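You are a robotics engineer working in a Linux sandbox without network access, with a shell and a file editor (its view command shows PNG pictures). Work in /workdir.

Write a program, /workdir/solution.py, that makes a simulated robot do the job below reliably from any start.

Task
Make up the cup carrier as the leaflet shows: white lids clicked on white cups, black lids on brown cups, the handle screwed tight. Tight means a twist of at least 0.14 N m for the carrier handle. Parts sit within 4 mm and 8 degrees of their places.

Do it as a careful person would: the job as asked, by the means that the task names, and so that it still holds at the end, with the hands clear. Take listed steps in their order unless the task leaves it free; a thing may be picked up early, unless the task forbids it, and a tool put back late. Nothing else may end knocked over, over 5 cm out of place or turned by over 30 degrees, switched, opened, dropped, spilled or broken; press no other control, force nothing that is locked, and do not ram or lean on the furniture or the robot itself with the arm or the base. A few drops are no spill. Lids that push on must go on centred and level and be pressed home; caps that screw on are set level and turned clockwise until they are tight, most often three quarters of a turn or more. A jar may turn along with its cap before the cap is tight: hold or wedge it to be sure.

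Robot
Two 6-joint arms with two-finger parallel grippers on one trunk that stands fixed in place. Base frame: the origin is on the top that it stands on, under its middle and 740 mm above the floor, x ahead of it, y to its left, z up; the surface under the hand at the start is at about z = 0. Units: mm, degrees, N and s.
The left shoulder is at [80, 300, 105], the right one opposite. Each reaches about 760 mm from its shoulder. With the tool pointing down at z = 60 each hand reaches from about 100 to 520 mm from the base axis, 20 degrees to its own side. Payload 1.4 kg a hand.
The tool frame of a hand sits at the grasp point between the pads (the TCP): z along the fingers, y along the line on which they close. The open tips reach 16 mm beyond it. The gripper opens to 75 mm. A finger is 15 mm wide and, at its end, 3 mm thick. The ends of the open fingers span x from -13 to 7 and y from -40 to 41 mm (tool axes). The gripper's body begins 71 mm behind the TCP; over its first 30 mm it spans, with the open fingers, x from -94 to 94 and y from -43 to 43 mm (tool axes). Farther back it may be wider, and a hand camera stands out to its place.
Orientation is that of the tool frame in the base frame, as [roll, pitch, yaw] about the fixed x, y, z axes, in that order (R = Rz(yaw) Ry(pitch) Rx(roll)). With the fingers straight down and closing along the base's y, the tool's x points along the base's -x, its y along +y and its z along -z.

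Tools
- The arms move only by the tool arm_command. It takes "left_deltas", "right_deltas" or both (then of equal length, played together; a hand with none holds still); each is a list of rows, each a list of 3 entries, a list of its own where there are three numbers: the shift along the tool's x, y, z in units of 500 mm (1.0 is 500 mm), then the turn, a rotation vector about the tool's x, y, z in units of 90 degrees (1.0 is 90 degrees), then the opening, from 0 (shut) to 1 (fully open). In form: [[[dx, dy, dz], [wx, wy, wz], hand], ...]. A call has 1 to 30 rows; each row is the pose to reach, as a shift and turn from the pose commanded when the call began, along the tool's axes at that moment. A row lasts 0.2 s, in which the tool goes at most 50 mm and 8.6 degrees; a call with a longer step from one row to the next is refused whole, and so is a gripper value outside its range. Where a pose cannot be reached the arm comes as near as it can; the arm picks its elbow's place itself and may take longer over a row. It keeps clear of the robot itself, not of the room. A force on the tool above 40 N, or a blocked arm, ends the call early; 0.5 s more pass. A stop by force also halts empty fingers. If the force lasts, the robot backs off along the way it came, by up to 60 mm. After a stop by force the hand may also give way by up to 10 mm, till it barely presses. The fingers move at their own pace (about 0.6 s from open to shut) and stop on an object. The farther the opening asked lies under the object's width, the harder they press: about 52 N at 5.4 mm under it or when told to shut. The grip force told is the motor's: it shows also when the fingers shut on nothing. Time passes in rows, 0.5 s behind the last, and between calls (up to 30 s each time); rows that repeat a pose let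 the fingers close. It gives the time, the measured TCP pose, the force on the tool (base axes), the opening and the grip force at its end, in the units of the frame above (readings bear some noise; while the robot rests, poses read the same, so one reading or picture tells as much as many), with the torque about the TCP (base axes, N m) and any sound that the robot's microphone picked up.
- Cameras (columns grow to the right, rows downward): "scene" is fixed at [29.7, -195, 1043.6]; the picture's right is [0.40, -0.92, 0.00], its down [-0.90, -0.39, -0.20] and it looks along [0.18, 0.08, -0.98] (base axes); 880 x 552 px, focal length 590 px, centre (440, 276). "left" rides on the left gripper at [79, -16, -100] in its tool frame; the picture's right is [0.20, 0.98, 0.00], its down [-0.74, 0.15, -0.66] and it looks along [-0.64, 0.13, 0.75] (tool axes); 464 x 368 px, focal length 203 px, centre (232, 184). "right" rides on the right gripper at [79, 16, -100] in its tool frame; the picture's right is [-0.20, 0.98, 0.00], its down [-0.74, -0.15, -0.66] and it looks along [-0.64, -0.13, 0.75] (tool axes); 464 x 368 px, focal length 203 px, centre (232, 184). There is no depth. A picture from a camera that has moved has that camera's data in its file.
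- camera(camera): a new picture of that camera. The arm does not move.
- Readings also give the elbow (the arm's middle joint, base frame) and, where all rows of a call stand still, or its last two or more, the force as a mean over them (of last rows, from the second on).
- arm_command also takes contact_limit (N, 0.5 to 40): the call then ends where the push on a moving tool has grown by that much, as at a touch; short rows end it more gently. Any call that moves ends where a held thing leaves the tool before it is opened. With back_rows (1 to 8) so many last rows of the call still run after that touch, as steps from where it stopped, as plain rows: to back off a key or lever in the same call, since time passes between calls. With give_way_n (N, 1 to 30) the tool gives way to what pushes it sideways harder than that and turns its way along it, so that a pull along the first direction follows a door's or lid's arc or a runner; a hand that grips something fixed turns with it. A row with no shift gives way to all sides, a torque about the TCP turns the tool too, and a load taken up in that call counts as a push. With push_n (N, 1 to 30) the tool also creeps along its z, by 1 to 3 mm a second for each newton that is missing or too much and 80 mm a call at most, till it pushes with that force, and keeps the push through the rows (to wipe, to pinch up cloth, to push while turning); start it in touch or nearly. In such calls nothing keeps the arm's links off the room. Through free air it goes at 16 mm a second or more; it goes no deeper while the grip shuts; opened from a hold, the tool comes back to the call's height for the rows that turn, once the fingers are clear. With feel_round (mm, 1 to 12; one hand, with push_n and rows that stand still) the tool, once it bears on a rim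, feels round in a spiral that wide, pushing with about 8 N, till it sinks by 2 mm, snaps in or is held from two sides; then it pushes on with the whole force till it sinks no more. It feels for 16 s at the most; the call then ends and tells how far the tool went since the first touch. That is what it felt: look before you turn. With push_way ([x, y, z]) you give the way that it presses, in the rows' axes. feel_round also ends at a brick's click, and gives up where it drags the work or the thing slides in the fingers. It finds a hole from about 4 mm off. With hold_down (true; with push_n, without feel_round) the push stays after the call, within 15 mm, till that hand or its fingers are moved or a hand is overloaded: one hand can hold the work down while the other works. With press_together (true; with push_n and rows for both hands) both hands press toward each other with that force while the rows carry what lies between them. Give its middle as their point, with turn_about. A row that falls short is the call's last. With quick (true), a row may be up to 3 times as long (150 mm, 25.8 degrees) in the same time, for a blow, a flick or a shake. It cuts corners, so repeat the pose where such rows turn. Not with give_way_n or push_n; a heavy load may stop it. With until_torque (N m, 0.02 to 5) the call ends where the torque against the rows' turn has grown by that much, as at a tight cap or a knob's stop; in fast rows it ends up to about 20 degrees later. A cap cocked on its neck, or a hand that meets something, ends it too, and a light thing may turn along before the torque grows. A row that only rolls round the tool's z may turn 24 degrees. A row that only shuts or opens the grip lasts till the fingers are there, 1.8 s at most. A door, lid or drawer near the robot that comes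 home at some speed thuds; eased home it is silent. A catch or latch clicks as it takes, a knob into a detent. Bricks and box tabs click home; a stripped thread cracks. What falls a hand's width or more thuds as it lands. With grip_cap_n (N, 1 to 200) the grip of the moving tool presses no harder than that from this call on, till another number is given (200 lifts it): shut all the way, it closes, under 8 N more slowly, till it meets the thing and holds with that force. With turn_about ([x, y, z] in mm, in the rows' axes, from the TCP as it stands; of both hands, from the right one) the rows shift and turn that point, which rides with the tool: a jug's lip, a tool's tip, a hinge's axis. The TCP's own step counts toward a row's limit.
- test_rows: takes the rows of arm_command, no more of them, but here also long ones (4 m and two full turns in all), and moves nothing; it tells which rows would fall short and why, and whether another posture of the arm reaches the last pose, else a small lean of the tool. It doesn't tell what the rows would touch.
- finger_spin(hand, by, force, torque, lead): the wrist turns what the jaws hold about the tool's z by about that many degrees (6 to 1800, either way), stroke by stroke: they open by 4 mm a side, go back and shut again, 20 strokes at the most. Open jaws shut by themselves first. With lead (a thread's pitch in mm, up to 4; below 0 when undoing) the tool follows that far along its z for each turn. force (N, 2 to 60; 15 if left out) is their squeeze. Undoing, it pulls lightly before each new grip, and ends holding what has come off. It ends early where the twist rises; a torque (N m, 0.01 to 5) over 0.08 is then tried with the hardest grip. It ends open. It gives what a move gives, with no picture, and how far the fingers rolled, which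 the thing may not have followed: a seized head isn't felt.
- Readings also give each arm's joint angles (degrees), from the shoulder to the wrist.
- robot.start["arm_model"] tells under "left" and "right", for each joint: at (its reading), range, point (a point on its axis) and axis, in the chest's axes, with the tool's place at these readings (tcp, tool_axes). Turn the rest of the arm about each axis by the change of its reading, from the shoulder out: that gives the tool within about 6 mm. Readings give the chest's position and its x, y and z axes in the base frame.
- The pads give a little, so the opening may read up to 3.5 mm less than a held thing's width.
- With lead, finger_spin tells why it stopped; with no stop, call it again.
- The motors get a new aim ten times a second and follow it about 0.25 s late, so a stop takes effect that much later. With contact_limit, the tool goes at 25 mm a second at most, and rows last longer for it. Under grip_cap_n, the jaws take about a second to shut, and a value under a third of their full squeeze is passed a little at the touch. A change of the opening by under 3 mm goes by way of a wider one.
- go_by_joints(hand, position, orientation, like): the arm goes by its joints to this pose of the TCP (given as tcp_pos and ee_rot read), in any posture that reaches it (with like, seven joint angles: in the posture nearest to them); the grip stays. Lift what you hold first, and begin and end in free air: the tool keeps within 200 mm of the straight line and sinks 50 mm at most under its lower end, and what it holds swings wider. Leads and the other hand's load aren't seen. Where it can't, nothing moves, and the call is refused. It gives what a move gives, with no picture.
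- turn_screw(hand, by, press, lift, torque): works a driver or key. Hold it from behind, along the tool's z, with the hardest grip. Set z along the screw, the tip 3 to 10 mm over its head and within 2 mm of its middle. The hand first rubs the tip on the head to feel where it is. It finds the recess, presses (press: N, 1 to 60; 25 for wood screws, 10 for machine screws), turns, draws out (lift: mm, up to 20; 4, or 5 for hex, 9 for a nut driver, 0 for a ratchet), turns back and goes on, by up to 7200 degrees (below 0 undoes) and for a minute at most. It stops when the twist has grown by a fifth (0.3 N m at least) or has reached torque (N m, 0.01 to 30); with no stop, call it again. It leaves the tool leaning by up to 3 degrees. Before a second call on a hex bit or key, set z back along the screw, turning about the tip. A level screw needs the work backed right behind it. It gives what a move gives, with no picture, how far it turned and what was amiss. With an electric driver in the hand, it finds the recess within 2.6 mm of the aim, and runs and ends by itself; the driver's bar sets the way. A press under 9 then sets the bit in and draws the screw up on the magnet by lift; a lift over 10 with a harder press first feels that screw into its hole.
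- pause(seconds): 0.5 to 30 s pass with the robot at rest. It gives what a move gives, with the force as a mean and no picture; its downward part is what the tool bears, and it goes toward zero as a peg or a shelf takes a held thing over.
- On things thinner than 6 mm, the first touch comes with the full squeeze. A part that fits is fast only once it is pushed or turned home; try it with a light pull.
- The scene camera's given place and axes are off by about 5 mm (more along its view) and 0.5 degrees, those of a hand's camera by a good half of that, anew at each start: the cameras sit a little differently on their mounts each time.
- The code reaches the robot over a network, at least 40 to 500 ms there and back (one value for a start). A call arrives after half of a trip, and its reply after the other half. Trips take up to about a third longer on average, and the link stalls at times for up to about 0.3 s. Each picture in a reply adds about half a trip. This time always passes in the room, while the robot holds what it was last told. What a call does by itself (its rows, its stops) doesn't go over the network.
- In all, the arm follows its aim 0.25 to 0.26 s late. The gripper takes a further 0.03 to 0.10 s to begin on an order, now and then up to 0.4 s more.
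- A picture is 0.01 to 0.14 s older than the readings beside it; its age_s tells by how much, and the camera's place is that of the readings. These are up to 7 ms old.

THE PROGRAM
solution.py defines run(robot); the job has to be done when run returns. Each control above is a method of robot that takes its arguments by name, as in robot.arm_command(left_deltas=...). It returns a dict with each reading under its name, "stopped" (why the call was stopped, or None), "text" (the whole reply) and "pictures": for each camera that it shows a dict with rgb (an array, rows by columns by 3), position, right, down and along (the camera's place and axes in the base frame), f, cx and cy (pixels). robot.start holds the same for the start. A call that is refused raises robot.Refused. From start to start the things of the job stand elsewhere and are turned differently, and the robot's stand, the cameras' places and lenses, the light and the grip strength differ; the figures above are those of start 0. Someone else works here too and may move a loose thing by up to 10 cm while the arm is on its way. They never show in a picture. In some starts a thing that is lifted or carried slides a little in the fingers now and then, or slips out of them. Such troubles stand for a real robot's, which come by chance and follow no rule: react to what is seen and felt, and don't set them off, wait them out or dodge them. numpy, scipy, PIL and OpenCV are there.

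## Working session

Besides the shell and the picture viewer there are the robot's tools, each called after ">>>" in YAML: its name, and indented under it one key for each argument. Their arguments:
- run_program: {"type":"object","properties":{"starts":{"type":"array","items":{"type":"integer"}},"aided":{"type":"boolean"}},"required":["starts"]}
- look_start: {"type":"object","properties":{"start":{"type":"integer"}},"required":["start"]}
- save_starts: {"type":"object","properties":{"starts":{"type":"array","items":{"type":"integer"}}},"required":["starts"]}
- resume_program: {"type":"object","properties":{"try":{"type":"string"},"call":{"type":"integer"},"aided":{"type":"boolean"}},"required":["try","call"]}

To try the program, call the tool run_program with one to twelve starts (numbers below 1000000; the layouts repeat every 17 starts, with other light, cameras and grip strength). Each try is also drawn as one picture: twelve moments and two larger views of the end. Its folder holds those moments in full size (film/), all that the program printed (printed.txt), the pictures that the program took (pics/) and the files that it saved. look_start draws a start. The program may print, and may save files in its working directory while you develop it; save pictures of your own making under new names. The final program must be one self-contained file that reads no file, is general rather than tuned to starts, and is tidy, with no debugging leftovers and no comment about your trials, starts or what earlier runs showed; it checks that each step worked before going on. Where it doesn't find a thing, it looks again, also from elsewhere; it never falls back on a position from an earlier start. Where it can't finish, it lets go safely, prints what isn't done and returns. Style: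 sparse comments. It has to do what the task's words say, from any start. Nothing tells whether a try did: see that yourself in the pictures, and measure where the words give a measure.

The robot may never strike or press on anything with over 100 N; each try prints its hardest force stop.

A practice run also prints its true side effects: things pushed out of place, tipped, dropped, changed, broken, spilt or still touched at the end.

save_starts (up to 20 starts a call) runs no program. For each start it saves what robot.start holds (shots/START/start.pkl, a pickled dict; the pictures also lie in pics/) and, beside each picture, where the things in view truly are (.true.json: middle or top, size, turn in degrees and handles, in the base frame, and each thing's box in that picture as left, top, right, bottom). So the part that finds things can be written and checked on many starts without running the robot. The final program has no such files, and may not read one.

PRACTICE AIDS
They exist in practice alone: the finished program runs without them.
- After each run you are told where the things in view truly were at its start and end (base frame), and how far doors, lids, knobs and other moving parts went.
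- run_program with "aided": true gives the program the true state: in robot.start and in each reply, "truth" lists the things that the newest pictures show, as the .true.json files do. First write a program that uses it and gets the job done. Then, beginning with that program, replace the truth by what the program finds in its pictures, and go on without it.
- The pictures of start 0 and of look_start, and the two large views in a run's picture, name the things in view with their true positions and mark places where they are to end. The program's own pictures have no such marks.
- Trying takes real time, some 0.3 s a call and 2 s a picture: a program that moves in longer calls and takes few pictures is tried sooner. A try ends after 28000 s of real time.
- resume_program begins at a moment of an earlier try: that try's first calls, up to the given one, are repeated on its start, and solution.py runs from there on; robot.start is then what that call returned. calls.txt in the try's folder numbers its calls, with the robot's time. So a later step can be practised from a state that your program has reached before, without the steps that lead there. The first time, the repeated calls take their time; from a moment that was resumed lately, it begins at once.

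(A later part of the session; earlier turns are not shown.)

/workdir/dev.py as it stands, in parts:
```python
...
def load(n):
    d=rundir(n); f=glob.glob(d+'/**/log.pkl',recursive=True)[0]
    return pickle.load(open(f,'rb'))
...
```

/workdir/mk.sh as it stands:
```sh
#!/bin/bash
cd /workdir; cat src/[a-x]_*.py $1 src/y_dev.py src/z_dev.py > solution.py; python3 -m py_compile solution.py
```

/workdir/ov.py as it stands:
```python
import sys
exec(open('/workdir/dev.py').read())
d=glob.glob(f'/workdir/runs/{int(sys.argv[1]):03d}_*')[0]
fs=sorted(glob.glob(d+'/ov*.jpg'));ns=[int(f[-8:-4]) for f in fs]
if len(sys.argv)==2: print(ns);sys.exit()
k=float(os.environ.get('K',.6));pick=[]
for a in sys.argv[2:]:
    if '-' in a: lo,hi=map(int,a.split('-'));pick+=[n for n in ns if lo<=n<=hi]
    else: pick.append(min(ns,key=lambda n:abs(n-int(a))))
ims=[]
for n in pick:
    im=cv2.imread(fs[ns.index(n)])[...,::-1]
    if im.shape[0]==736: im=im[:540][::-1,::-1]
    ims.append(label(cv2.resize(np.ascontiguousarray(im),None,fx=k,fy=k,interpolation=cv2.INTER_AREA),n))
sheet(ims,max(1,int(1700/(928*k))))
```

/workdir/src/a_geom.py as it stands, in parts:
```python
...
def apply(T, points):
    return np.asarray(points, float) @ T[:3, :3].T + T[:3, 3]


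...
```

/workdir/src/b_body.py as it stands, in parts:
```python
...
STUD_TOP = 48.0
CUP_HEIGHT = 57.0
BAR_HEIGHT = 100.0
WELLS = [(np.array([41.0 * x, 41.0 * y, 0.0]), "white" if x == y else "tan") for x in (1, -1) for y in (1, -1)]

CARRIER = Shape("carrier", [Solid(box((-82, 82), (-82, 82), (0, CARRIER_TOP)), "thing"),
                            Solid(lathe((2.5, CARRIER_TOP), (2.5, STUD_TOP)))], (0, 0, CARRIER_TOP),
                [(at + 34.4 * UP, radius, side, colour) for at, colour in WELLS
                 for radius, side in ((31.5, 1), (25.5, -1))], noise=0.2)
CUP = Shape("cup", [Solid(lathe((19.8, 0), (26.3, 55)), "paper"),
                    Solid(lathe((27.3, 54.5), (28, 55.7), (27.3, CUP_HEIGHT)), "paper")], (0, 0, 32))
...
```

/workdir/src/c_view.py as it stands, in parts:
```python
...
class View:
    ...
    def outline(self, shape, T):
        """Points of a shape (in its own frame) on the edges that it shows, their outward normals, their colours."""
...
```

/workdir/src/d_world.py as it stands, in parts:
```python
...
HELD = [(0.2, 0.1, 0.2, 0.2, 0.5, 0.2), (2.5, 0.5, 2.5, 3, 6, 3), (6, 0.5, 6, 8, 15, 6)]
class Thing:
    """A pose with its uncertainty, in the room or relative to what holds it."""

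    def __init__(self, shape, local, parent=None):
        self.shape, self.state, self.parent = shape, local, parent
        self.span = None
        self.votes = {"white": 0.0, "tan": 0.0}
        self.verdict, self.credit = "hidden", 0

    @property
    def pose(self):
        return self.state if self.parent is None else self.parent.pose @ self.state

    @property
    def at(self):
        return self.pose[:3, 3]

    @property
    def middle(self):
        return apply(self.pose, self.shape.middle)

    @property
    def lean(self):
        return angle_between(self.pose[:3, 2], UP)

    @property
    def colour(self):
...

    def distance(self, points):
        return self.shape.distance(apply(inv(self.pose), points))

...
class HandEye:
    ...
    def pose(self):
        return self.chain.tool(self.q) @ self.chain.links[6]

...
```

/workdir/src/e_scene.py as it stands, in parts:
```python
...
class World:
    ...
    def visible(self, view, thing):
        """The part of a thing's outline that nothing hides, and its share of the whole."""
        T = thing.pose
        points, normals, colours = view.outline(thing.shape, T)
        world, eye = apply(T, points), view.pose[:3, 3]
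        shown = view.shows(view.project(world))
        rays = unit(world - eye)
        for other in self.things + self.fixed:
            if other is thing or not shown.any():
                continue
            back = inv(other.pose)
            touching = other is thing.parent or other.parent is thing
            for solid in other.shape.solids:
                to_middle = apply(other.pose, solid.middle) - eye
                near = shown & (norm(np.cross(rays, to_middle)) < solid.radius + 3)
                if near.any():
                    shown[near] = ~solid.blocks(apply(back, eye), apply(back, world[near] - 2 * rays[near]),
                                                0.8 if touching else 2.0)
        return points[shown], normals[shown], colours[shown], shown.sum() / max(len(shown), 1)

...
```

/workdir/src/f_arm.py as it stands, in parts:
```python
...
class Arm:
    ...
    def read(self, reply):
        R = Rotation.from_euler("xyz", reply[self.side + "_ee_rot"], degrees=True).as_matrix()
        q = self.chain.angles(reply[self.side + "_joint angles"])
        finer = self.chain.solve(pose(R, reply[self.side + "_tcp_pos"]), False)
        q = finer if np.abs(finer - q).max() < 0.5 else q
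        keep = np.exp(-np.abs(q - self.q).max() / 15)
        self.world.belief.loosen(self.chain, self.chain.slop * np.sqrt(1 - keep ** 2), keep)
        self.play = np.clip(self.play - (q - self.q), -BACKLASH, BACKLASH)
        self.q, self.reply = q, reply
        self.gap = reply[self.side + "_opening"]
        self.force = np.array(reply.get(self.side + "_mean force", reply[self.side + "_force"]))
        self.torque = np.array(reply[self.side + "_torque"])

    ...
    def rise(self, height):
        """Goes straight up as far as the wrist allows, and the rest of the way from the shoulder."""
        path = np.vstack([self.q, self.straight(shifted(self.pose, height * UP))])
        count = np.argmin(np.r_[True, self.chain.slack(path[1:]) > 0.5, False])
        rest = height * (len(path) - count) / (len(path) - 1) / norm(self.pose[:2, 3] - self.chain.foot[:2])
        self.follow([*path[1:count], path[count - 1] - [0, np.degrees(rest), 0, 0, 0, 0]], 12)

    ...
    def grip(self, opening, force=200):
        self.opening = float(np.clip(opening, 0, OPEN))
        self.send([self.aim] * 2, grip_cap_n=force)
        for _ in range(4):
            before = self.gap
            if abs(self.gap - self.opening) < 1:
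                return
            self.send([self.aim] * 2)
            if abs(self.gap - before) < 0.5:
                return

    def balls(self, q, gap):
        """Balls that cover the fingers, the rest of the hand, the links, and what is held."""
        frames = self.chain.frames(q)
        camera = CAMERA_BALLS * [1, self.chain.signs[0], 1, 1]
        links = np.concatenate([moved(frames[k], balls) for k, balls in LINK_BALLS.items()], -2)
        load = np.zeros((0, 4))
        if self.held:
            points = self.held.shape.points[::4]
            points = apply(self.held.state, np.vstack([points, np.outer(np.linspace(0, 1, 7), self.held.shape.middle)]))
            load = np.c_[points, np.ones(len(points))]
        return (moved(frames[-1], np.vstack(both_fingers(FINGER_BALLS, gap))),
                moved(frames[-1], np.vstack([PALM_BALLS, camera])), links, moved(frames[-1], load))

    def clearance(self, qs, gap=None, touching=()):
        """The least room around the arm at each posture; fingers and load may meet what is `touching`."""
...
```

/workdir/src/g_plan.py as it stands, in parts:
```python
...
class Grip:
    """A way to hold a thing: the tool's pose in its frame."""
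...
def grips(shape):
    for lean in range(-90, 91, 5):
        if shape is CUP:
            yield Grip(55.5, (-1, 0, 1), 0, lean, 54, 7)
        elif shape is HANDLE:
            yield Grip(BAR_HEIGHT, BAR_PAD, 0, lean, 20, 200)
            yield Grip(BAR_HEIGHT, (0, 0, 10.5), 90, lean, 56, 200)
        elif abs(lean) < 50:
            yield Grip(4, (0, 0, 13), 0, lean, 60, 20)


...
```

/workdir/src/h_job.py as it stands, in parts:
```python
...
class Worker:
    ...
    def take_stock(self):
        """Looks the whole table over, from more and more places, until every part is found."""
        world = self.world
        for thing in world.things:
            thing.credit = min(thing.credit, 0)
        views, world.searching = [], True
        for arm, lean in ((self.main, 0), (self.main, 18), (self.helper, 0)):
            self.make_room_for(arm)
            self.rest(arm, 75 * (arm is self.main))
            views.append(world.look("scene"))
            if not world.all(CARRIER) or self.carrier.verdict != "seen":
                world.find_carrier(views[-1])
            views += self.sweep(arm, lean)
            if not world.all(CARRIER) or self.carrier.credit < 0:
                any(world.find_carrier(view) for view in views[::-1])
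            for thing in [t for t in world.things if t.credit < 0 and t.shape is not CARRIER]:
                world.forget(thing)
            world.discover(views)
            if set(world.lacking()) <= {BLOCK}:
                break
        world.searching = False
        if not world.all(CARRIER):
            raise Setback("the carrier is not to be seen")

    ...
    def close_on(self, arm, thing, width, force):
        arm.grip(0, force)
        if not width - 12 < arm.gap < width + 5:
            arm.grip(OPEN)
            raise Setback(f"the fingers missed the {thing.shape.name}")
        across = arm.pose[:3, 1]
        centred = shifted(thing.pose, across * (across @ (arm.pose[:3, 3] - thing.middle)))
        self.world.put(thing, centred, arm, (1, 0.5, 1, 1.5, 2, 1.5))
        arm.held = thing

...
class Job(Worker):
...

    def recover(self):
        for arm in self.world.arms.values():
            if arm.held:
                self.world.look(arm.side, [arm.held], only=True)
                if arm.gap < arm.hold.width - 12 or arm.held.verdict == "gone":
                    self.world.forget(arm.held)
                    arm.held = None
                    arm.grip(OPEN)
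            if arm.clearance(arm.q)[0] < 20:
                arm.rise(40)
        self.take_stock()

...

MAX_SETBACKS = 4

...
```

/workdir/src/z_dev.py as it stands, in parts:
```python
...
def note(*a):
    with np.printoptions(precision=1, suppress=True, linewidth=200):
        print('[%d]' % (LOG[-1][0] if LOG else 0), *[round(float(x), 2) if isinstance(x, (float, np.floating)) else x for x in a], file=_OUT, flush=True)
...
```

View /workdir/tmp/a.png

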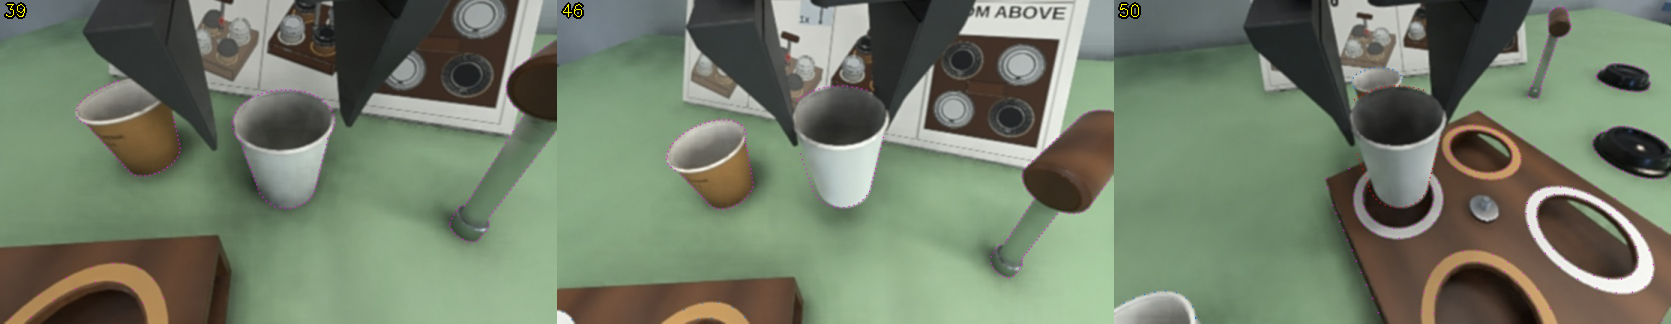

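```bash
cd /workdir; python3 - <<'E'
import re
def sub(f,a,b,n=1):
    s=open('src/'+f).read(); assert s.count(a)>=1,(f,a); open('src/'+f,'w').write(s.replace(a,b,n))
open('ed.py','w').write('''def sub(f,a,b,n=1):
    s=open('/workdir/src/'+f).read(); assert s.count(a)==n,(f,a,s.count(a)); open('/workdir/src/'+f,'w').write(s.replace(a,b))
''')
sub('d_world.py','''    def distance(self, points):
        return self.shape.distance''','''    @property
    def dent(self):
        """A paper cup goes oval between the fingers."""
        if self.shape is not CUP or self.freedom is not HELD:
            return np.eye(4)
        across = self.state[1, :3]
        return pose(np.eye(3) - max(0, 1 - self.parent.gap / CUP_WIDTH) * np.outer(across, across))

    def distance(self, points):
        return self.shape.distance''')
sub('b_body.py','CUP_HEIGHT = 57.0\n','CUP_HEIGHT = 57.0\nCUP_WIDTH = 54.0\n')
sub('e_scene.py','''        T = thing.pose
        points, normals, colours = view.outline(thing.shape, T)
        world, eye = apply(T, points), view.pose[:3, 3]
''','''        points, normals, colours = view.outline(thing.shape, thing.pose @ thing.dent)
        points = apply(thing.dent, points)
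        world, eye = apply(thing.pose, points), view.pose[:3, 3]
''')
sub('f_arm.py','''        self.gap = reply[self.side + "_opening"]
''','''        self.gap, self.squeeze = reply[self.side + "_opening"], reply[self.side + "_grasp_force"]
''')
sub('g_plan.py','yield Grip(55.5, (-1, 0, 1), 0, lean, 54, 7)','yield Grip(55.5, (-1, 0, 1), 0, lean, CUP_WIDTH, 9)')
sub('h_job.py','''        arm.grip(0, force)
        if not width - 12 < arm.gap < width + 5:
''','''        arm.grip(width - 7 if thing.shape is CUP else 0, force)
        note("  closed", arm.gap, arm.squeeze)  # dev
        if not arm.feels(width):
''')
sub('f_arm.py','''    def balls(self, q, gap):''','''    def feels(self, width):
        return self.squeeze > 2 and width - 12 < self.gap < width + 5

    def balls(self, q, gap):''')
sub('h_job.py','''if t.credit < 0 and t.shape is not CARRIER]:''','''if t.credit < 0 and t.shape is not CARRIER and t.freedom is not HELD]:''')
sub('h_job.py','''if arm.gap < arm.hold.width - 12 or arm.held.verdict == "gone":''','''if not arm.feels(arm.hold.width):''')
sub('h_job.py','MAX_SETBACKS = 4','MAX_SETBACKS = 2')
E
./mk.sh
```

```text
(no output)
```

>>> run_program:
  starts: [0]
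  aided: true

```text
start 0: the program ran to its end; ended at 260 s after 128 calls; force stops 0; side effects: sample cup is still touched; picture: runs/013_start0/film.png
truly, at the start (base frame, mm): cup carrier middle [268.0, -162.0, 24.0], turned 64.0 degrees; tasting cup middle [112.0, -67.0, 29.0], turned -27.0 degrees; tasting cup middle [50.0, 89.0, 29.0], turned 94.0 degrees; tasting cup middle [428.0, -91.0, 29.0], turned 165.0 degrees; tasting cup middle [348.0, -16.0, 29.0], turned -47.0 degrees; sip lid middle [484.0, -459.0, 9.0], turned 70.0 degrees; sip lid middle [428.0, -264.0, 9.0], turned -9.0 degrees; sip lid middle [292.0, -407.0, 9.0], turned -21.0 degrees; sip lid middle [602.0, -269.0, 9.0], turned 57.0 degrees; carrier handle middle [497.0, -168.0, 55.0], turned 6.0 degrees; peg block middle [583.0, -392.0, 13.0], turned -45.0 degrees; leaflet middle [522.0, 77.0, 133.0], turned -47.0 degrees
truly, at the end (base frame, mm): cup carrier middle [268.0, -162.0, 24.0], turned 64.0 degrees; tasting cup middle [249.0, -107.0, 35.0], turned -9.0 degrees; tasting cup middle [50.0, 89.0, 29.0], turned 94.0 degrees; tasting cup middle [454.0, -193.0, 22.0], turned -169.0 degrees; tasting cup middle [348.0, -16.0, 29.0], turned -47.0 degrees; sip lid middle [484.0, -459.0, 9.0], turned 70.0 degrees; sip lid middle [428.0, -264.0, 9.0], turned -9.0 degrees; sip lid middle [292.0, -407.0, 9.0], turned -21.0 degrees; carrier handle middle [509.0, -232.0, 9.0], turned 7.0 degrees; peg block middle [583.0, -392.0, 13.0], turned -45.0 degrees; leaflet middle [522.0, 77.0, 133.0], turned -47.0 degrees
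Looking again: the right arm stopped: stopped in row 1 (right hand): the held thing left the tool; the commanded pose is now the measured one
Looking again: the right arm stopped: stopped in row 3 (right hand): the held thing left the tool; the commanded pose is now the measured one
Looking again: the right arm stopped: stopped in row 1 (right hand): the held thing left the tool; the commanded pose is now the measured one
Not done: ['cup', 'cup', 'cup', 'lid', 'lid', 'lid', 'lid', 'handle']
cpu 23
```

```bash
cd /workdir; grep -v found runs/013_start0/notes.txt | cut -c1-220 | head -70; cat > cl.py <<'E'
exec(open('/workdir/dev.py').read())
r=sys.argv[1].split('_'); L=load(int(r[0]) if len(r)==1 else r); lo,hi=int(sys.argv[2]),int(sys.argv[3])
for n,name,kw,o in L:
    if name in('arm_command','go_by_joints','pause') and lo<=n<=hi:
        s='left' if 'left_deltas' in kw or kw.get('hand')=='left' else 'right'
        d=kw.get(s+'_deltas',[[0,0,0]])
        print(n,s[0],name[:3],len(d),round(d[-1][2]*75,1),{k:v for k,v in kw.items() if 'deltas' not in k} if name=='arm_command' else '',o['t'],o[s+'_tcp_pos'],'gap',o[s+'_opening'],o[s+'_grasp_force'],'F',o.get(s+'_mean force',o[s+'_force']),o[s+'_torque'][2],o.get('heard') or '',(o['stopped'] or '')[:60])
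E
python3 cl.py 13 40 128
```

```text
[1] leaflet [506.6  79.3   0. ] -47.0 0.97
[6] carrier [ 252.5 -157.5    0. ] 63.25 0.99
[22] PICK right cup white [109.4 -66.3   0. ] 0.09 lean 10 -6.85
[42]   closed 47.2 6.8
[43]   !! stopped : stopped in row 1 (right hand): the held thing left the tool; the commanded pose is now the measured one
[43]   !! stopped in row 1 (right hand) : the held thing left the tool; the commanded pose is now the measured one
[43] SETBACK []
[65] PICK right cup white [ 124.  -108.8  155.5] 12.29 lean 10 -2.54
[82]   seated [ 0.2 -0.4 -0.4] 0.15
[82] PICK right cup white [425.1 -88.5  -0. ] 0.05 lean 25 -7.38
[96]   !! stopped : stopped in row 2 (right hand): the held thing left the tool; the commanded pose is now the measured one
[96]   !! stopped in row 2 (right hand) : the held thing left the tool; the commanded pose is now the measured one
[96]   closed 47.1 2.1
[97]   !! stopped : stopped in row 3 (right hand): the held thing left the tool; the commanded pose is now the measured one
[97]   !! stopped in row 3 (right hand) : the held thing left the tool; the commanded pose is now the measured one
[97] SETBACK []
[98]   forget cup [427.6 -89.   -0.3]
[117]   forget handle [ 495.1 -164.7   -0.1]
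[117] PICK right cup white [ 443.8 -164.3   19.9] 82.01 lean -50 -28.75
[127]   closed 46.4 8.5
[128]   !! stopped : stopped in row 1 (right hand): the held thing left the tool; the commanded pose is now the measured one
[128]   !! stopped in row 1 (right hand) : the held thing left the tool; the commanded pose is now the measured one
[128] SETBACK []
40 r arm 4 75.0 {} 94.2 [111.4, -65.6, 59.5] gap 74.9 0.0 F [0.02, -0.93, -0.51] -0.05  
41 r arm 4 75.0 {} 95.8 [112.3, -65.7, 59.7] gap 74.9 0.1 F [0.16, 0.69, -0.07] 0.0  
42 r arm 2 47.0 {'grip_cap_n': 9} 98.6 [112.9, -65.5, 59.7] gap 47.2 6.8 F [0.32, 0.52, 0.32] 0.06  
43 r arm 9 47.0 {} 99.5 [113.8, -65.7, 59.7] gap 49.4 9.8 F [0.0, -0.4, 1.1] -0.02  stopped in row 1 (right hand): the held thing left the tool;
45 r arm 8 47.0 {} 102.4 [113.3, -68.3, 97.9] gap 47.6 4.2 F [0.06, -0.11, -0.66] 0.02  
46 r go_ 1 0  103.4 [113.6, -68.5, 97.7] gap 47.6 4.5 F [0.2, -0.6, -0.2] 0.01  
47 r arm 5 47.0 {} 105.2 [111.3, -75.9, 125.2] gap 47.6 4.1 F [0.5, -0.29, -0.37] 0.04  
48 r arm 28 47.0 {} 111.6 [119.7, -473.6, 231.5] gap 47.6 4.4 F [0.2, 1.8, -1.2] 0.0  
49 r arm 4 47.0 {} 113.2 [107.7, -476.2, 232.8] gap 47.6 3.7 F [0.74, 0.46, -1.13] -0.03  
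50 r arm 5 47.0 {} 115.0 [109.5, -486.1, 211.3] gap 47.6 4.0 F [-0.39, 0.0, 0.52] -0.03  
52 r arm 11 47.0 {} 118.7 [65.1, -493.5, 207.6] gap 47.6 4.7 F [0.01, 0.71, -0.82] 0.06  
54 r arm 13 47.0 {} 122.7 [194.7, -446.3, 214.2] gap 47.6 3.8 F [-0.5, -0.65, -0.43] 0.02  
56 r arm 20 47.0 {} 128.1 [212.2, -423.0, 211.5] gap 47.6 3.7 F [0.28, -0.61, 0.55] 0.01  
58 r arm 13 47.0 {} 132.2 [254.2, -292.1, 209.1] gap 47.6 4.0 F [-0.07, -0.39, -0.11] 0.0  
60 r arm 8 47.0 {} 135.3 [238.9, -222.8, 210.4] gap 47.6 4.0 F [-0.13, -0.63, -0.86] 0.03  
62 r arm 13 47.0 {} 139.3 [142.6, -121.0, 212.1] gap 47.6 3.8 F [-0.14, -0.64, -0.62] -0.01  
64 r arm 20 47.0 {} 144.8 [118.4, -111.9, 213.7] gap 47.6 3.4 F [0.15, -0.58, -0.29] -0.05  
66 r arm 18 47.0 {} 150.0 [251.1, -105.9, 107.8] gap 47.5 3.5 F [-0.07, 0.06, 0.62] -0.02  
68 r arm 6 47.0 {} 152.7 [251.7, -103.4, 88.0] gap 47.5 3.4 F [-0.97, -0.19, -0.24] 0.01  
70 r arm 6 47.0 {} 155.3 [252.7, -103.4, 66.6] gap 47.5 3.3 F [-0.35, 0.26, 0.57] 0.06  
72 r arm 4 47.0 {} 157.5 [253.0, -103.0, 62.1] gap 47.5 3.4 F [-0.47, 0.19, 0.82] 0.01  
73 r arm 4 47.0 {} 159.1 [252.0, -103.1, 58.5] gap 47.5 3.7 F [0.85, 0.57, 0.58] 0.01  
74 r arm 4 47.0 {} 160.6 [251.5, -104.9, 59.3] gap 47.5 2.8 F [0.15, 0.14, -0.5] -0.02  
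75 r arm 4 47.0 {} 162.2 [251.5, -103.3, 59.2] gap 47.5 3.4 F [-0.44, -0.28, -0.17] -0.02  
76 r arm 4 47.0 {} 163.8 [253.3, -103.3, 60.6] gap 47.5 3.3 F [-1.04, -0.08, -0.72] 0.0  
77 r arm 4 47.0 {} 165.4 [252.1, -102.4, 58.1] gap 47.5 3.0 F [0.35, 0.5, 1.92] 0.02  
78 r arm 4 47.0 {} 167.0 [252.3, -102.7, 58.3] gap 47.5 3.2 F [-0.91, -0.65, -0.77] 0.0  
79 r arm 2 53.5 {'grip_cap_n': 5} 168.3 [252.4, -102.4, 58.6] gap 53.2 0.1 F [-0.99, -0.83, -0.56] 0.0  
80 r arm 2 68.0 {'grip_cap_n': 200} 169.7 [252.4, -102.6, 58.8] gap 68.4 0.0 F [-0.34, -0.36, -0.52] -0.02  
81 r arm 7 68.0 {} 171.9 [254.1, -103.5, 94.2] gap 68.4 0.2 F [-0.48, -0.22, -0.98] 0.0  
83 r arm 5 75.0 {} 174.6 [249.3, -107.4, 125.7] gap 74.9 0.1 F [0.34, 0.43, -0.41] 0.02  
84 r arm 12 75.0 {} 177.8 [419.9, -96.4, 151.8] gap 74.9 0.1 F [-1.81, -1.01, -1.16] 0.02  
85 r arm 6 75.0 {} 179.7 [427.7, -91.5, 108.5] gap 74.9 0.1 F [-0.46, -0.31, 0.48] 0.02  
87 r arm 6 75.0 {} 182.3 [429.3, -90.7, 85.7] gap 74.9 0.1 F [0.22, -0.02, 0.65] -0.05  
89 r arm 6 75.0 {} 184.9 [428.2, -89.9, 63.2] gap 74.9 0.1 F [0.63, 0.26, 0.54] -0.01  
91 r arm 4 75.0 {} 187.1 [427.8, -91.1, 55.3] gap 74.9 0.1 F [0.02, 0.38, 0.41] -0.01  
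92 r arm 4 75.0 {} 188.6 [427.2, -90.9, 55.5] gap 74.9 0.0 F [-0.34, -0.4, -0.26] -0.01  
93 r arm 4 75.0 {} 190.2 [428.3, -89.4, 57.7] gap 74.9 0.0 F [-1.49, -0.9, -0.7] 0.02  
94 r arm 4 75.0 {} 191.8 [427.7, -90.5, 56.4] gap 74.9 0.0 F [1.23, 0.79, 0.65] -0.01  
95 r arm 2 47.0 {'grip_cap_n': 9} 194.4 [428.0, -91.1, 56.1] gap 49.2 11.5 F [0.59, 0.48, 0.55] -0.04  
96 r arm 2 47.0 {} 195.4 [427.8, -90.6, 56.3] gap 47.1 2.1 F [0.63, 0.3, 3.55] -0.01  stopped in row 2 (right hand): the held thing left the tool;
97 r arm 9 47.0 {} 196.6 [429.1, -91.7, 58.0] gap 52.6 0.1 F [0.0, -0.3, 0.7] 0.0  stopped in row 3 (right hand): the held thing left the tool;
99 r arm 2 75.0 {'grip_cap_n': 200} 198.4 [428.8, -91.4, 58.0] gap 74.7 0.0 F [0.15, 0.54, 0.58] 0.02  
100 r arm 28 75.0 {} 204.8 [150.3, -497.9, 195.9] gap 74.7 0.1 F [1.1, -0.8, -0.2] 0.01  
101 r arm 7 75.0 {} 206.9 [109.5, -485.8, 205.6] gap 74.7 0.0 F [0.66, -0.16, -0.36] -0.03  
103 r go_ 1 0  208.7 [109.7, -485.8, 205.5] gap 74.7 0.0 F [-0.1, 0.8, 0.1] 0.0  
104 r arm 11 75.0 {} 211.7 [66.1, -493.9, 210.4] gap 74.7 0.1 F [0.08, 0.7, -1.06] 0.0  
106 r arm 13 75.0 {} 215.5 [195.7, -445.6, 211.2] gap 74.7 0.1 F [-0.18, -0.17, -0.43] 0.02  
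108 r arm 20 75.0 {} 220.8 [211.3, -423.5, 213.1] gap 74.7 0.1 F [-0.02, -0.4, 0.34] -0.02  
110 r arm 13 75.0 {} 224.7 [255.6, -292.2, 210.3] gap 74.7 0.1 F [-0.6, -0.35, -0.85] 0.05  
112 r arm 8 75.0 {} 227.8 [238.0, -222.4, 210.7] gap 74.7 0.0 F [0.47, -0.27, 1.19] 0.06  
114 r arm 13 75.0 {} 231.9 [142.2, -120.9, 212.8] gap 74.7 0.0 F [0.38, 0.12, 0.49] 0.0  
116 r arm 20 75.0 {} 237.3 [118.4, -112.2, 214.3] gap 74.7 0.0 F [0.59, -0.07, -0.1] 0.0  
118 r arm 23 75.0 {} 245.7 [462.6, -220.5, 78.4] gap 74.7 0.1 F [-2.0, -0.05, -0.48] -0.02  
120 r arm 6 75.0 {} 248.4 [461.2, -222.5, 55.6] gap 74.7 0.1 F [0.24, 0.08, 0.68] 0.01  
122 r arm 6 75.0 {} 251.0 [461.1, -220.8, 31.3] gap 74.7 0.1 F [0.36, -0.27, 0.4] 0.0  
124 r arm 4 75.0 {} 253.1 [460.2, -221.8, 24.8] gap 74.7 0.0 F [0.11, 0.03, 0.77] -0.01  
125 r arm 4 75.0 {} 254.7 [459.0, -220.7, 24.4] gap 74.7 0.0 F [-0.28, -0.24, -0.34] -0.01  
126 r arm 4 75.0 {} 256.3 [460.8, -221.9, 25.1] gap 74.7 0.0 F [-1.77, 0.34, -0.27] -0.02  
127 r arm 2 47.0 {'grip_cap_n': 9} 259.1 [460.9, -222.2, 25.3] gap 46.4 8.5 F [-0.53, 0.13, 0.3] -0.05  
128 r arm 9 47.0 {} 260.0 [460.3, -220.8, 25.7] gap 48.6 6.6 F [-2.7, -0.4, 0.2] -0.02  stopped in row 1 (right hand): the held thing left the tool;
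```

```bash
cd /workdir; K=.45 python3 ov.py 13 44 90 98 111 119 121 123 82
```

```text
(no output)
```

View /workdir/tmp/a.png

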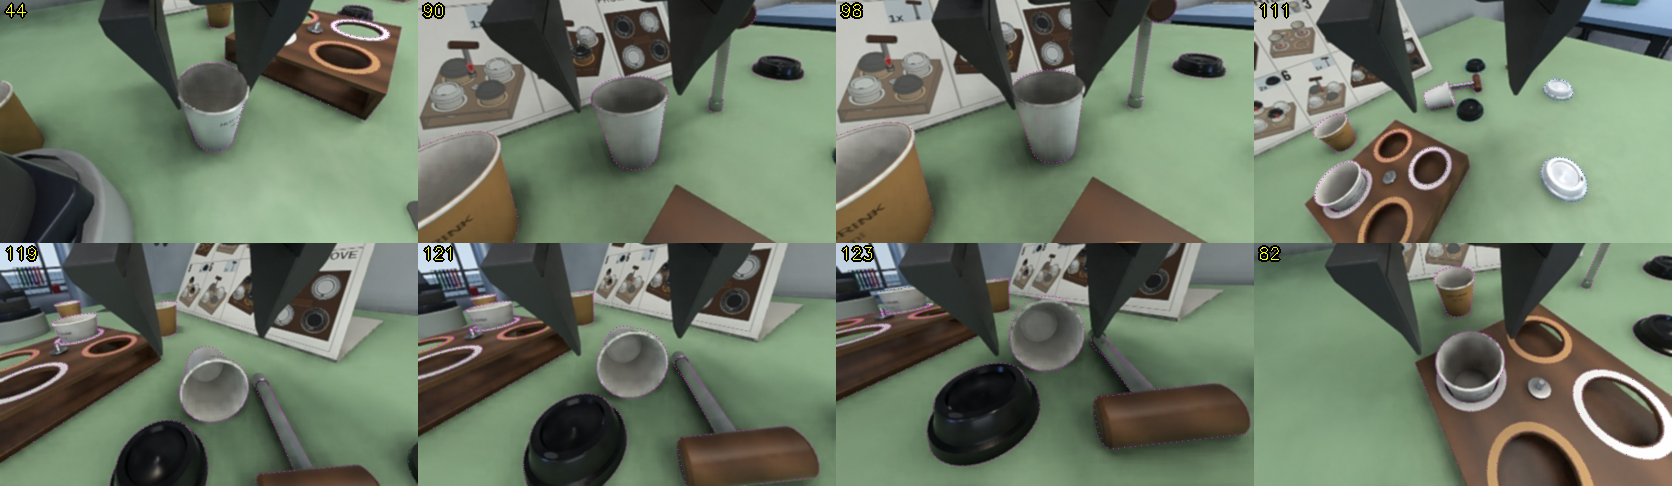

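```bash
cd /workdir; python3 - <<'E'
from ed import sub
sub('g_plan.py','CUP_WIDTH, 9)','CUP_WIDTH, 7)')
sub('h_job.py','arm.grip(width - 7 if thing.shape is CUP else 0, force)','arm.grip(0, force)')
sub('h_job.py','''    def recover(self):
        for arm in self.world.arms.values():
''','''    def recover(self):
        self.world.searching = True
        for arm in self.world.arms.values():
''')
sub('h_job.py','''            if arm.clearance(arm.q)[0] < 20:
                arm.rise(40)
''','''            for _ in range(4):
                if arm.clearance(arm.q)[0] < 20 and arm.pose[2, 3] < 190:
                    arm.rise(40)
''')
E
./mk.sh
```

```text
(no output)
```

>>> run_program:
  starts: [0]
  aided: true

```text
start 0: the program ran to its end; ended at 1080 s after 550 calls; force stops 0; side effects: sample lid is still touched; picture: runs/014_start0/film.png
truly, at the start (base frame, mm): cup carrier middle [268.0, -162.0, 24.0], turned 64.0 degrees; tasting cup middle [112.0, -67.0, 29.0], turned -27.0 degrees; tasting cup middle [50.0, 89.0, 29.0], turned 94.0 degrees; tasting cup middle [428.0, -91.0, 29.0], turned 165.0 degrees; tasting cup middle [348.0, -16.0, 29.0], turned -47.0 degrees; sip lid middle [484.0, -459.0, 9.0], turned 70.0 degrees; sip lid middle [428.0, -264.0, 9.0], turned -9.0 degrees; sip lid middle [292.0, -407.0, 9.0], turned -21.0 degrees; sip lid middle [602.0, -269.0, 9.0], turned 57.0 degrees; carrier handle middle [497.0, -168.0, 55.0], turned 6.0 degrees; peg block middle [583.0, -392.0, 13.0], turned -45.0 degrees; leaflet middle [522.0, 77.0, 133.0], turned -47.0 degrees
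truly, at the end (base frame, mm): cup carrier middle [267.0, -160.0, 24.0], turned 58.0 degrees; tasting cup middle [209.0, -175.0, 35.0], turned 125.0 degrees; tasting cup middle [324.0, -146.0, 35.0], turned -67.0 degrees; sip lid middle [281.0, -217.0, 67.0], turned 103.0 degrees; sip lid middle [324.0, -146.0, 67.0], turned 31.0 degrees; sip lid middle [252.0, -106.0, 91.0], turned 76.0 degrees; sip lid middle [209.0, -175.0, 67.0], turned 63.0 degrees; carrier handle middle [267.0, -160.0, 94.0], turned 39.0 degrees; leaflet middle [522.0, 77.0, 133.0], turned -47.0 degrees; peg block middle [583.0, -392.0, 13.0], turned -45.0 degrees
Looking again: a cup is not where it was
Looking again: the right arm stopped: stopped in row 6 (right hand): the held thing left the tool; the commanded pose is now the measured one
Looking again: the lid did not click
Not done: ['lid', 'lid', 'lid']
cpu 41
```

```bash
cd /workdir; grep -v found runs/014_start0/notes.txt | cut -c1-200 | head -90
```

```text
[1] leaflet [506.6  79.3   0. ] -47.0 0.97
[6] carrier [ 252.5 -157.5    0. ] 63.25 0.99
[22] PICK right cup white [109.6 -66.3   0. ] 0.1 lean 10 -6.84
[43]   closed 47.7 5.4
[45]   in hand [ 0.2 -0.   0.9] [ 0.1 -1.3 -0.6] 47.7
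[63]   seated [ 0.5 -0.8  0.3] 0.21
[63] PICK right cup white [425.2 -88.5   0. ] 0.04 lean 25 -7.34
[75]   closed 45.3 9.6
[77]   in hand [-0.2 -0.2 -0.8] [-0.3  0.3 -0.2] 45.3
[93]   seated [ 0.5 -0.3 -0.7] 1.01
[93] PICK right cup tan [345.2 -13.7  -0.2] 0.08 lean 15 -7.28
[95] SETBACK [('cup', 'gone', -1)]
[112]   forget cup [345.4 -13.8  -0.2]
[112] PICK right cup tan [417.2 -63.4  -0. ] 0.03 lean 20 -7.59
[121]   closed 45.6 8.1
[123]   in hand [-0.9 -0.2 -1.1] [ 0.1 -0.8 -0.1] 45.6
[139]   seated [ 0.7 -0.2 -1. ] 0.24
[139] PICK right cup tan [46.9 89.6 -0.1] 0.06 lean 10 -14.14
[156]   closed 45.7 8.7
[158]   in hand [0.6 0.2 0.4] [ 0.3 -1.6 -0.2] 45.7
[173]   seated [-1.4 -0.3  0. ] 0.57
[173] PICK right lid white [ 291.6 -406.2   -0.2] 0.04 lean 15 -6.95
[184]   closed 59.8 18.3
[186]   in hand [ 0.3 -0.  -0.2] [-0.1  0.6  0. ] 59.8
[200]   !! heard : snap
[205]   clicked 4 [-0.2  0.   0.6] 0.5
[205] PICK right lid white [ 483.9 -457.2   -0.1] 0.2 lean 20 -7.45
[218]   closed 59.6 18.9
[220]   in hand [ 0.7 -0.1 -0.6] [-0.4  0.5  0.1] 59.6
[234]   !! heard : snap
[239]   clicked 4 [-0.2 -0.2 -0. ] 0.39
[239] PICK right lid black [ 426.8 -261.1   -0.1] 0.13 lean 10 -8.21
[250]   closed 59.5 19.2
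[252]   in hand [ 0.3 -0.  -0.1] [-0.  -0.1 -0.1] 59.5
[262]   !! heard : snap
[269]   clicked 4 [0.1 0.2 0.3] 0.27
[269] PICK right lid black [ 600.5 -265.5   -0. ] 0.04 lean 30 -8.63
[281]   closed 59.6 19.9
[283]   in hand [ 0.  -0.1 -0.1] [-0.3 -0.1  0.1] 59.6
[284]   !! stopped : stopped in row 6 (right hand): the held thing left the tool; the commanded pose is now the measured one
[284]   !! stopped in row 6 (right hand) : the held thing left the tool; the commanded pose is now the measured one
[284] SETBACK []
[285]   forget lid [ 596.1 -265.4  103.7]
[304] PICK right lid black [ 617.1 -272.8   -0. ] 0.02 lean 30 -9.11
[316]   closed 59.8 18.9
[318]   in hand [ 0.1 -0.1 -0.4] [-0.3  0.1  0.3] 59.8
[332]   !! heard : snap
[337]   clicked 4 [-1.   0.5  0.1] 0.42
[337] PICK right handle brown [ 495.1 -164.6   -0. ] 0.05 lean 30 -7.31
[351]   closed 18.9 51.6
[353]   in hand [2.3 0.  0.5] [ 0.5  0.3 -0.2] 18.9
[364]   on stud [ 0.   0.1 -0.3] 0.07 [ 0.8 -0.4 -0.3]
[372]   stroke 96.0 [ 50  80  30  10   0 -10  10] [-0.4 -2.1  6.6] [-3.9 -0.8 39.7]
[383]   closed 18.7 51.2
[397]   stroke 180.0 [40 50 60 20  0 20 30 50] [-1.1  0.2  6.1] [-0.3  0.3 40.2]
[409]   closed 18.8 51.6
[423]   stroke 180.0 [70 70 60 60 60 60 30 80] [-1.8 -1.1  5.1] [-2.8  0.4 39.6]
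[431]   closed 18.9 51.9
[445]   stroke 180.0 [ 70  40  40  40  30 -10  30   0] [-0.3  0.1  7.4] [-0.2 -0.4 39.2]
[455]   closed 18.8 51.6
[469]   stroke 180.0 [50 70 40 50 40 30 10 30] [-1.7 -0.   4.7] [-2.1  0.3 38.3]
[477]   closed 18.6 52.0
[491]   stroke 180.0 [80 90 40 40 70 70 50 30] [-1.  -0.2  5.4] [-1.2 -0.6 38. ]
[501]   closed 18.7 52.1
[515]   stroke 94 [160 200 200 230 270 240 330 410] [-0.4  0.7  8.4] [-1.1  0.7 38.3]
[519] PICK right lid white [ 250.8 -102.8   60.2] 1.86 lean 5 -20.97
[534]   closed 59.3 17.8
[536]   in hand [-0.   0.   0.4] [-0.3 -1.1 -0.3] 59.3
[550] SETBACK []
```

View /workdir/runs/014_start0/film.png

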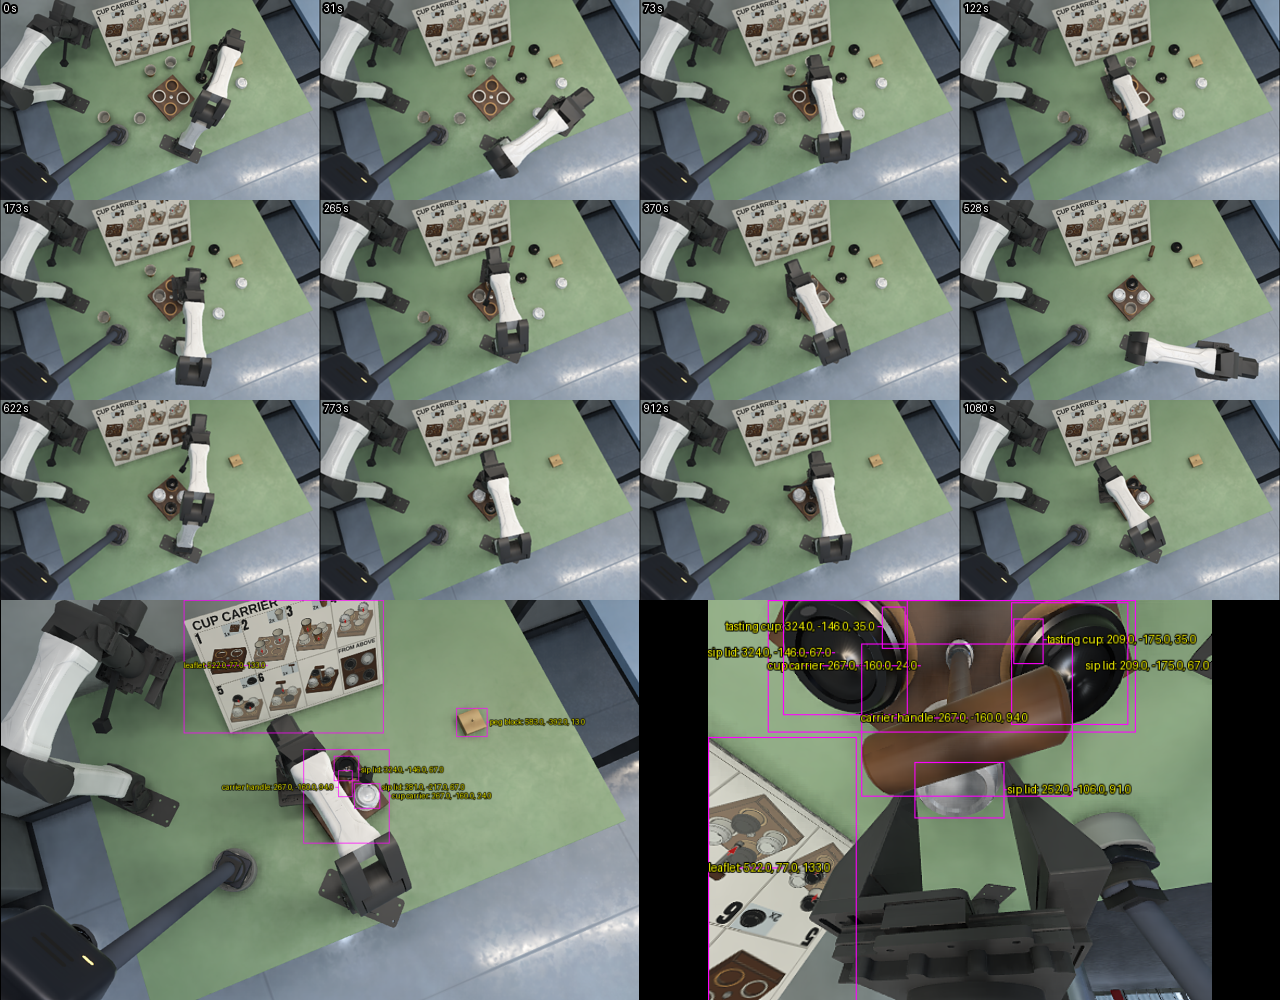

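```bash
cd /workdir; python3 cl.py 14 500 519 | cut -c1-150; python3 cl.py 14 194 204 | cut -c1-150;  python3 cl.py 14 280 288 | cut -c1-150
```

```text
500 r arm 2 0.0 {'grip_cap_n': 200} 988.0 [269.2, -164.9, 143.6] gap 18.7 52.0 F [0.56, -0.07, 1.69] 0.0  
501 r arm 2 0.0 {} 989.2 [269.2, -164.9, 143.6] gap 18.7 52.1 F [0.56, 0.2, 1.98] -0.03  
502 r arm 4 0.0 {} 990.8 [269.0, -164.3, 143.1] gap 18.7 51.7 F [1.21, 0.14, 10.19] 0.02  
503 r arm 9 0.0 {} 993.4 [269.3, -165.3, 142.9] gap 18.7 51.7 F [-0.17, -0.09, 8.51] 0.01  
504 r arm 9 0.0 {} 995.9 [268.5, -165.4, 143.2] gap 18.7 51.4 F [-0.63, -0.33, 7.42] 0.04  
505 r arm 9 0.0 {} 998.5 [268.0, -165.2, 143.2] gap 18.7 52.1 F [-0.88, -0.47, 7.39] 0.05  
506 r arm 9 0.0 {} 1001.1 [267.5, -164.5, 143.2] gap 18.7 52.3 F [0.22, -0.24, 8.88] 0.05  
507 r arm 9 0.0 {} 1003.6 [267.3, -164.3, 143.1] gap 18.7 52.1 F [-0.94, 0.31, 6.99] 0.13  
508 r arm 5 0.0 {} 1005.4 [267.1, -164.0, 143.2] gap 18.7 51.8 F [-0.92, -0.78, 6.3] 0.16  
509 r arm 5 0.0 {} 1007.4 [266.9, -164.1, 143.1] gap 18.7 51.8 F [-0.32, -0.37, 6.05] 0.2  
510 r arm 5 0.0 {} 1009.1 [267.0, -164.1, 143.1] gap 18.7 52.2 F [-0.32, 0.62, 7.63] 0.2  
511 r arm 5 0.0 {} 1010.9 [267.0, -164.0, 143.0] gap 18.7 52.2 F [-0.54, 0.68, 7.13] 0.23  
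512 r arm 5 0.0 {} 1012.7 [267.0, -163.8, 143.0] gap 18.7 52.0 F [-0.22, 0.26, 6.47] 0.27  
513 r arm 6 0.0 {} 1014.7 [266.9, -163.4, 143.1] gap 18.7 52.5 F [-0.8, -1.04, 6.63] 0.24  
514 r arm 5 0.0 {} 1016.5 [266.7, -162.9, 143.2] gap 18.7 51.9 F [0.31, -0.22, 7.69] 0.33  
515 r arm 6 0.0 {} 1018.5 [266.7, -163.1, 143.1] gap 18.7 51.9 F [-0.36, 0.67, 8.43] 0.41  
516 r arm 5 0.0 {} 1020.2 [266.5, -162.5, 143.4] gap 18.7 52.0 F [-0.6, 0.13, 0.28] -0.02  
517 r arm 2 75.0 {'grip_cap_n': 200} 1021.8 [266.5, -162.6, 143.4] gap 74.5 0.0 F [-0.38, -0.15, -0.3] -0.02  
518 r arm 7 75.0 {} 1024.0 [267.2, -162.8, 173.8] gap 74.5 0.0 F [-1.18, -0.44, -1.06] 0.01  
195 r arm 4 0.0 {} 368.3 [247.0, -106.4, 82.5] gap 59.8 18.0 F [0.54, -0.13, 0.6] 0.01  
196 r arm 4 0.0 {} 369.9 [250.4, -107.4, 83.1] gap 59.8 18.5 F [-0.82, -0.25, -0.62] 0.01  
197 r arm 4 0.0 {} 371.4 [247.3, -107.7, 82.7] gap 59.8 18.2 F [0.87, 0.68, 0.03] -0.03  
198 r arm 4 0.0 {} 373.1 [248.9, -107.2, 84.2] gap 59.8 18.5 F [-0.23, -0.14, -0.7] 0.02  
199 r arm 6 0.0 {} 375.0 [248.5, -106.3, 77.7] gap 59.8 18.4 F [0.64, 0.0, 1.87] 0.03  
200 r arm 4 0.0 {} 376.6 [248.7, -107.6, 76.5] gap 59.8 18.2 F [-0.37, 0.4, 3.66] 0.03 snap 
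201 r arm 4 0.0 {} 378.2 [248.8, -107.3, 77.0] gap 59.8 17.9 F [-0.11, -0.02, 2.07] 0.0  
202 r arm 2 65.8 {'grip_cap_n': 5} 380.1 [248.8, -107.2, 77.0] gap 66.0 0.1 F [-0.31, -0.03, 0.18] -0.03  
203 r arm 2 74.0 {'grip_cap_n': 200} 381.5 [248.7, -107.2, 77.0] gap 73.9 0.0 F [-0.22, 0.12, 0.16] 0.02  
204 r arm 7 74.0 {} 383.7 [250.2, -107.0, 110.0] gap 73.9 0.0 F [-0.24, 0.19, -0.81] 0.03  
280 r arm 2 0.0 {'grip_cap_n': 20} 510.2 [597.7, -269.4, 16.9] gap 59.6 19.6 F [-0.76, 0.04, 0.58] 0.02  
281 r arm 2 0.0 {} 511.4 [597.7, -269.4, 16.9] gap 59.6 19.9 F [-0.92, 0.09, 1.23] -0.02  
282 r arm 9 0.0 {} 514.0 [597.3, -268.4, 63.3] gap 59.6 19.5 F [-1.92, -0.22, -0.61] 0.01  
284 r arm 6 0.0 {} 517.1 [592.3, -268.9, 119.6] gap 34.8 0.1 F [0.82, -0.04, -0.32] -0.02  stopped in row 6 (right hand): the held thing left the tool
286 r arm 2 75.0 {'grip_cap_n': 200} 519.2 [592.3, -269.1, 119.7] gap 75.0 0.2 F [-0.03, 0.29, -0.27] -0.04  
287 r go_ 1 0  520.2 [592.3, -268.9, 119.7] gap 75.0 0.0 F [-0.5, -0.7, 0.6] -0.01  
288 r arm 28 75.0 {} 526.6 [121.4, -497.6, 212.5] gap 75.0 0.1 F [1.6, 0.1, 0.7] -0.02  
```

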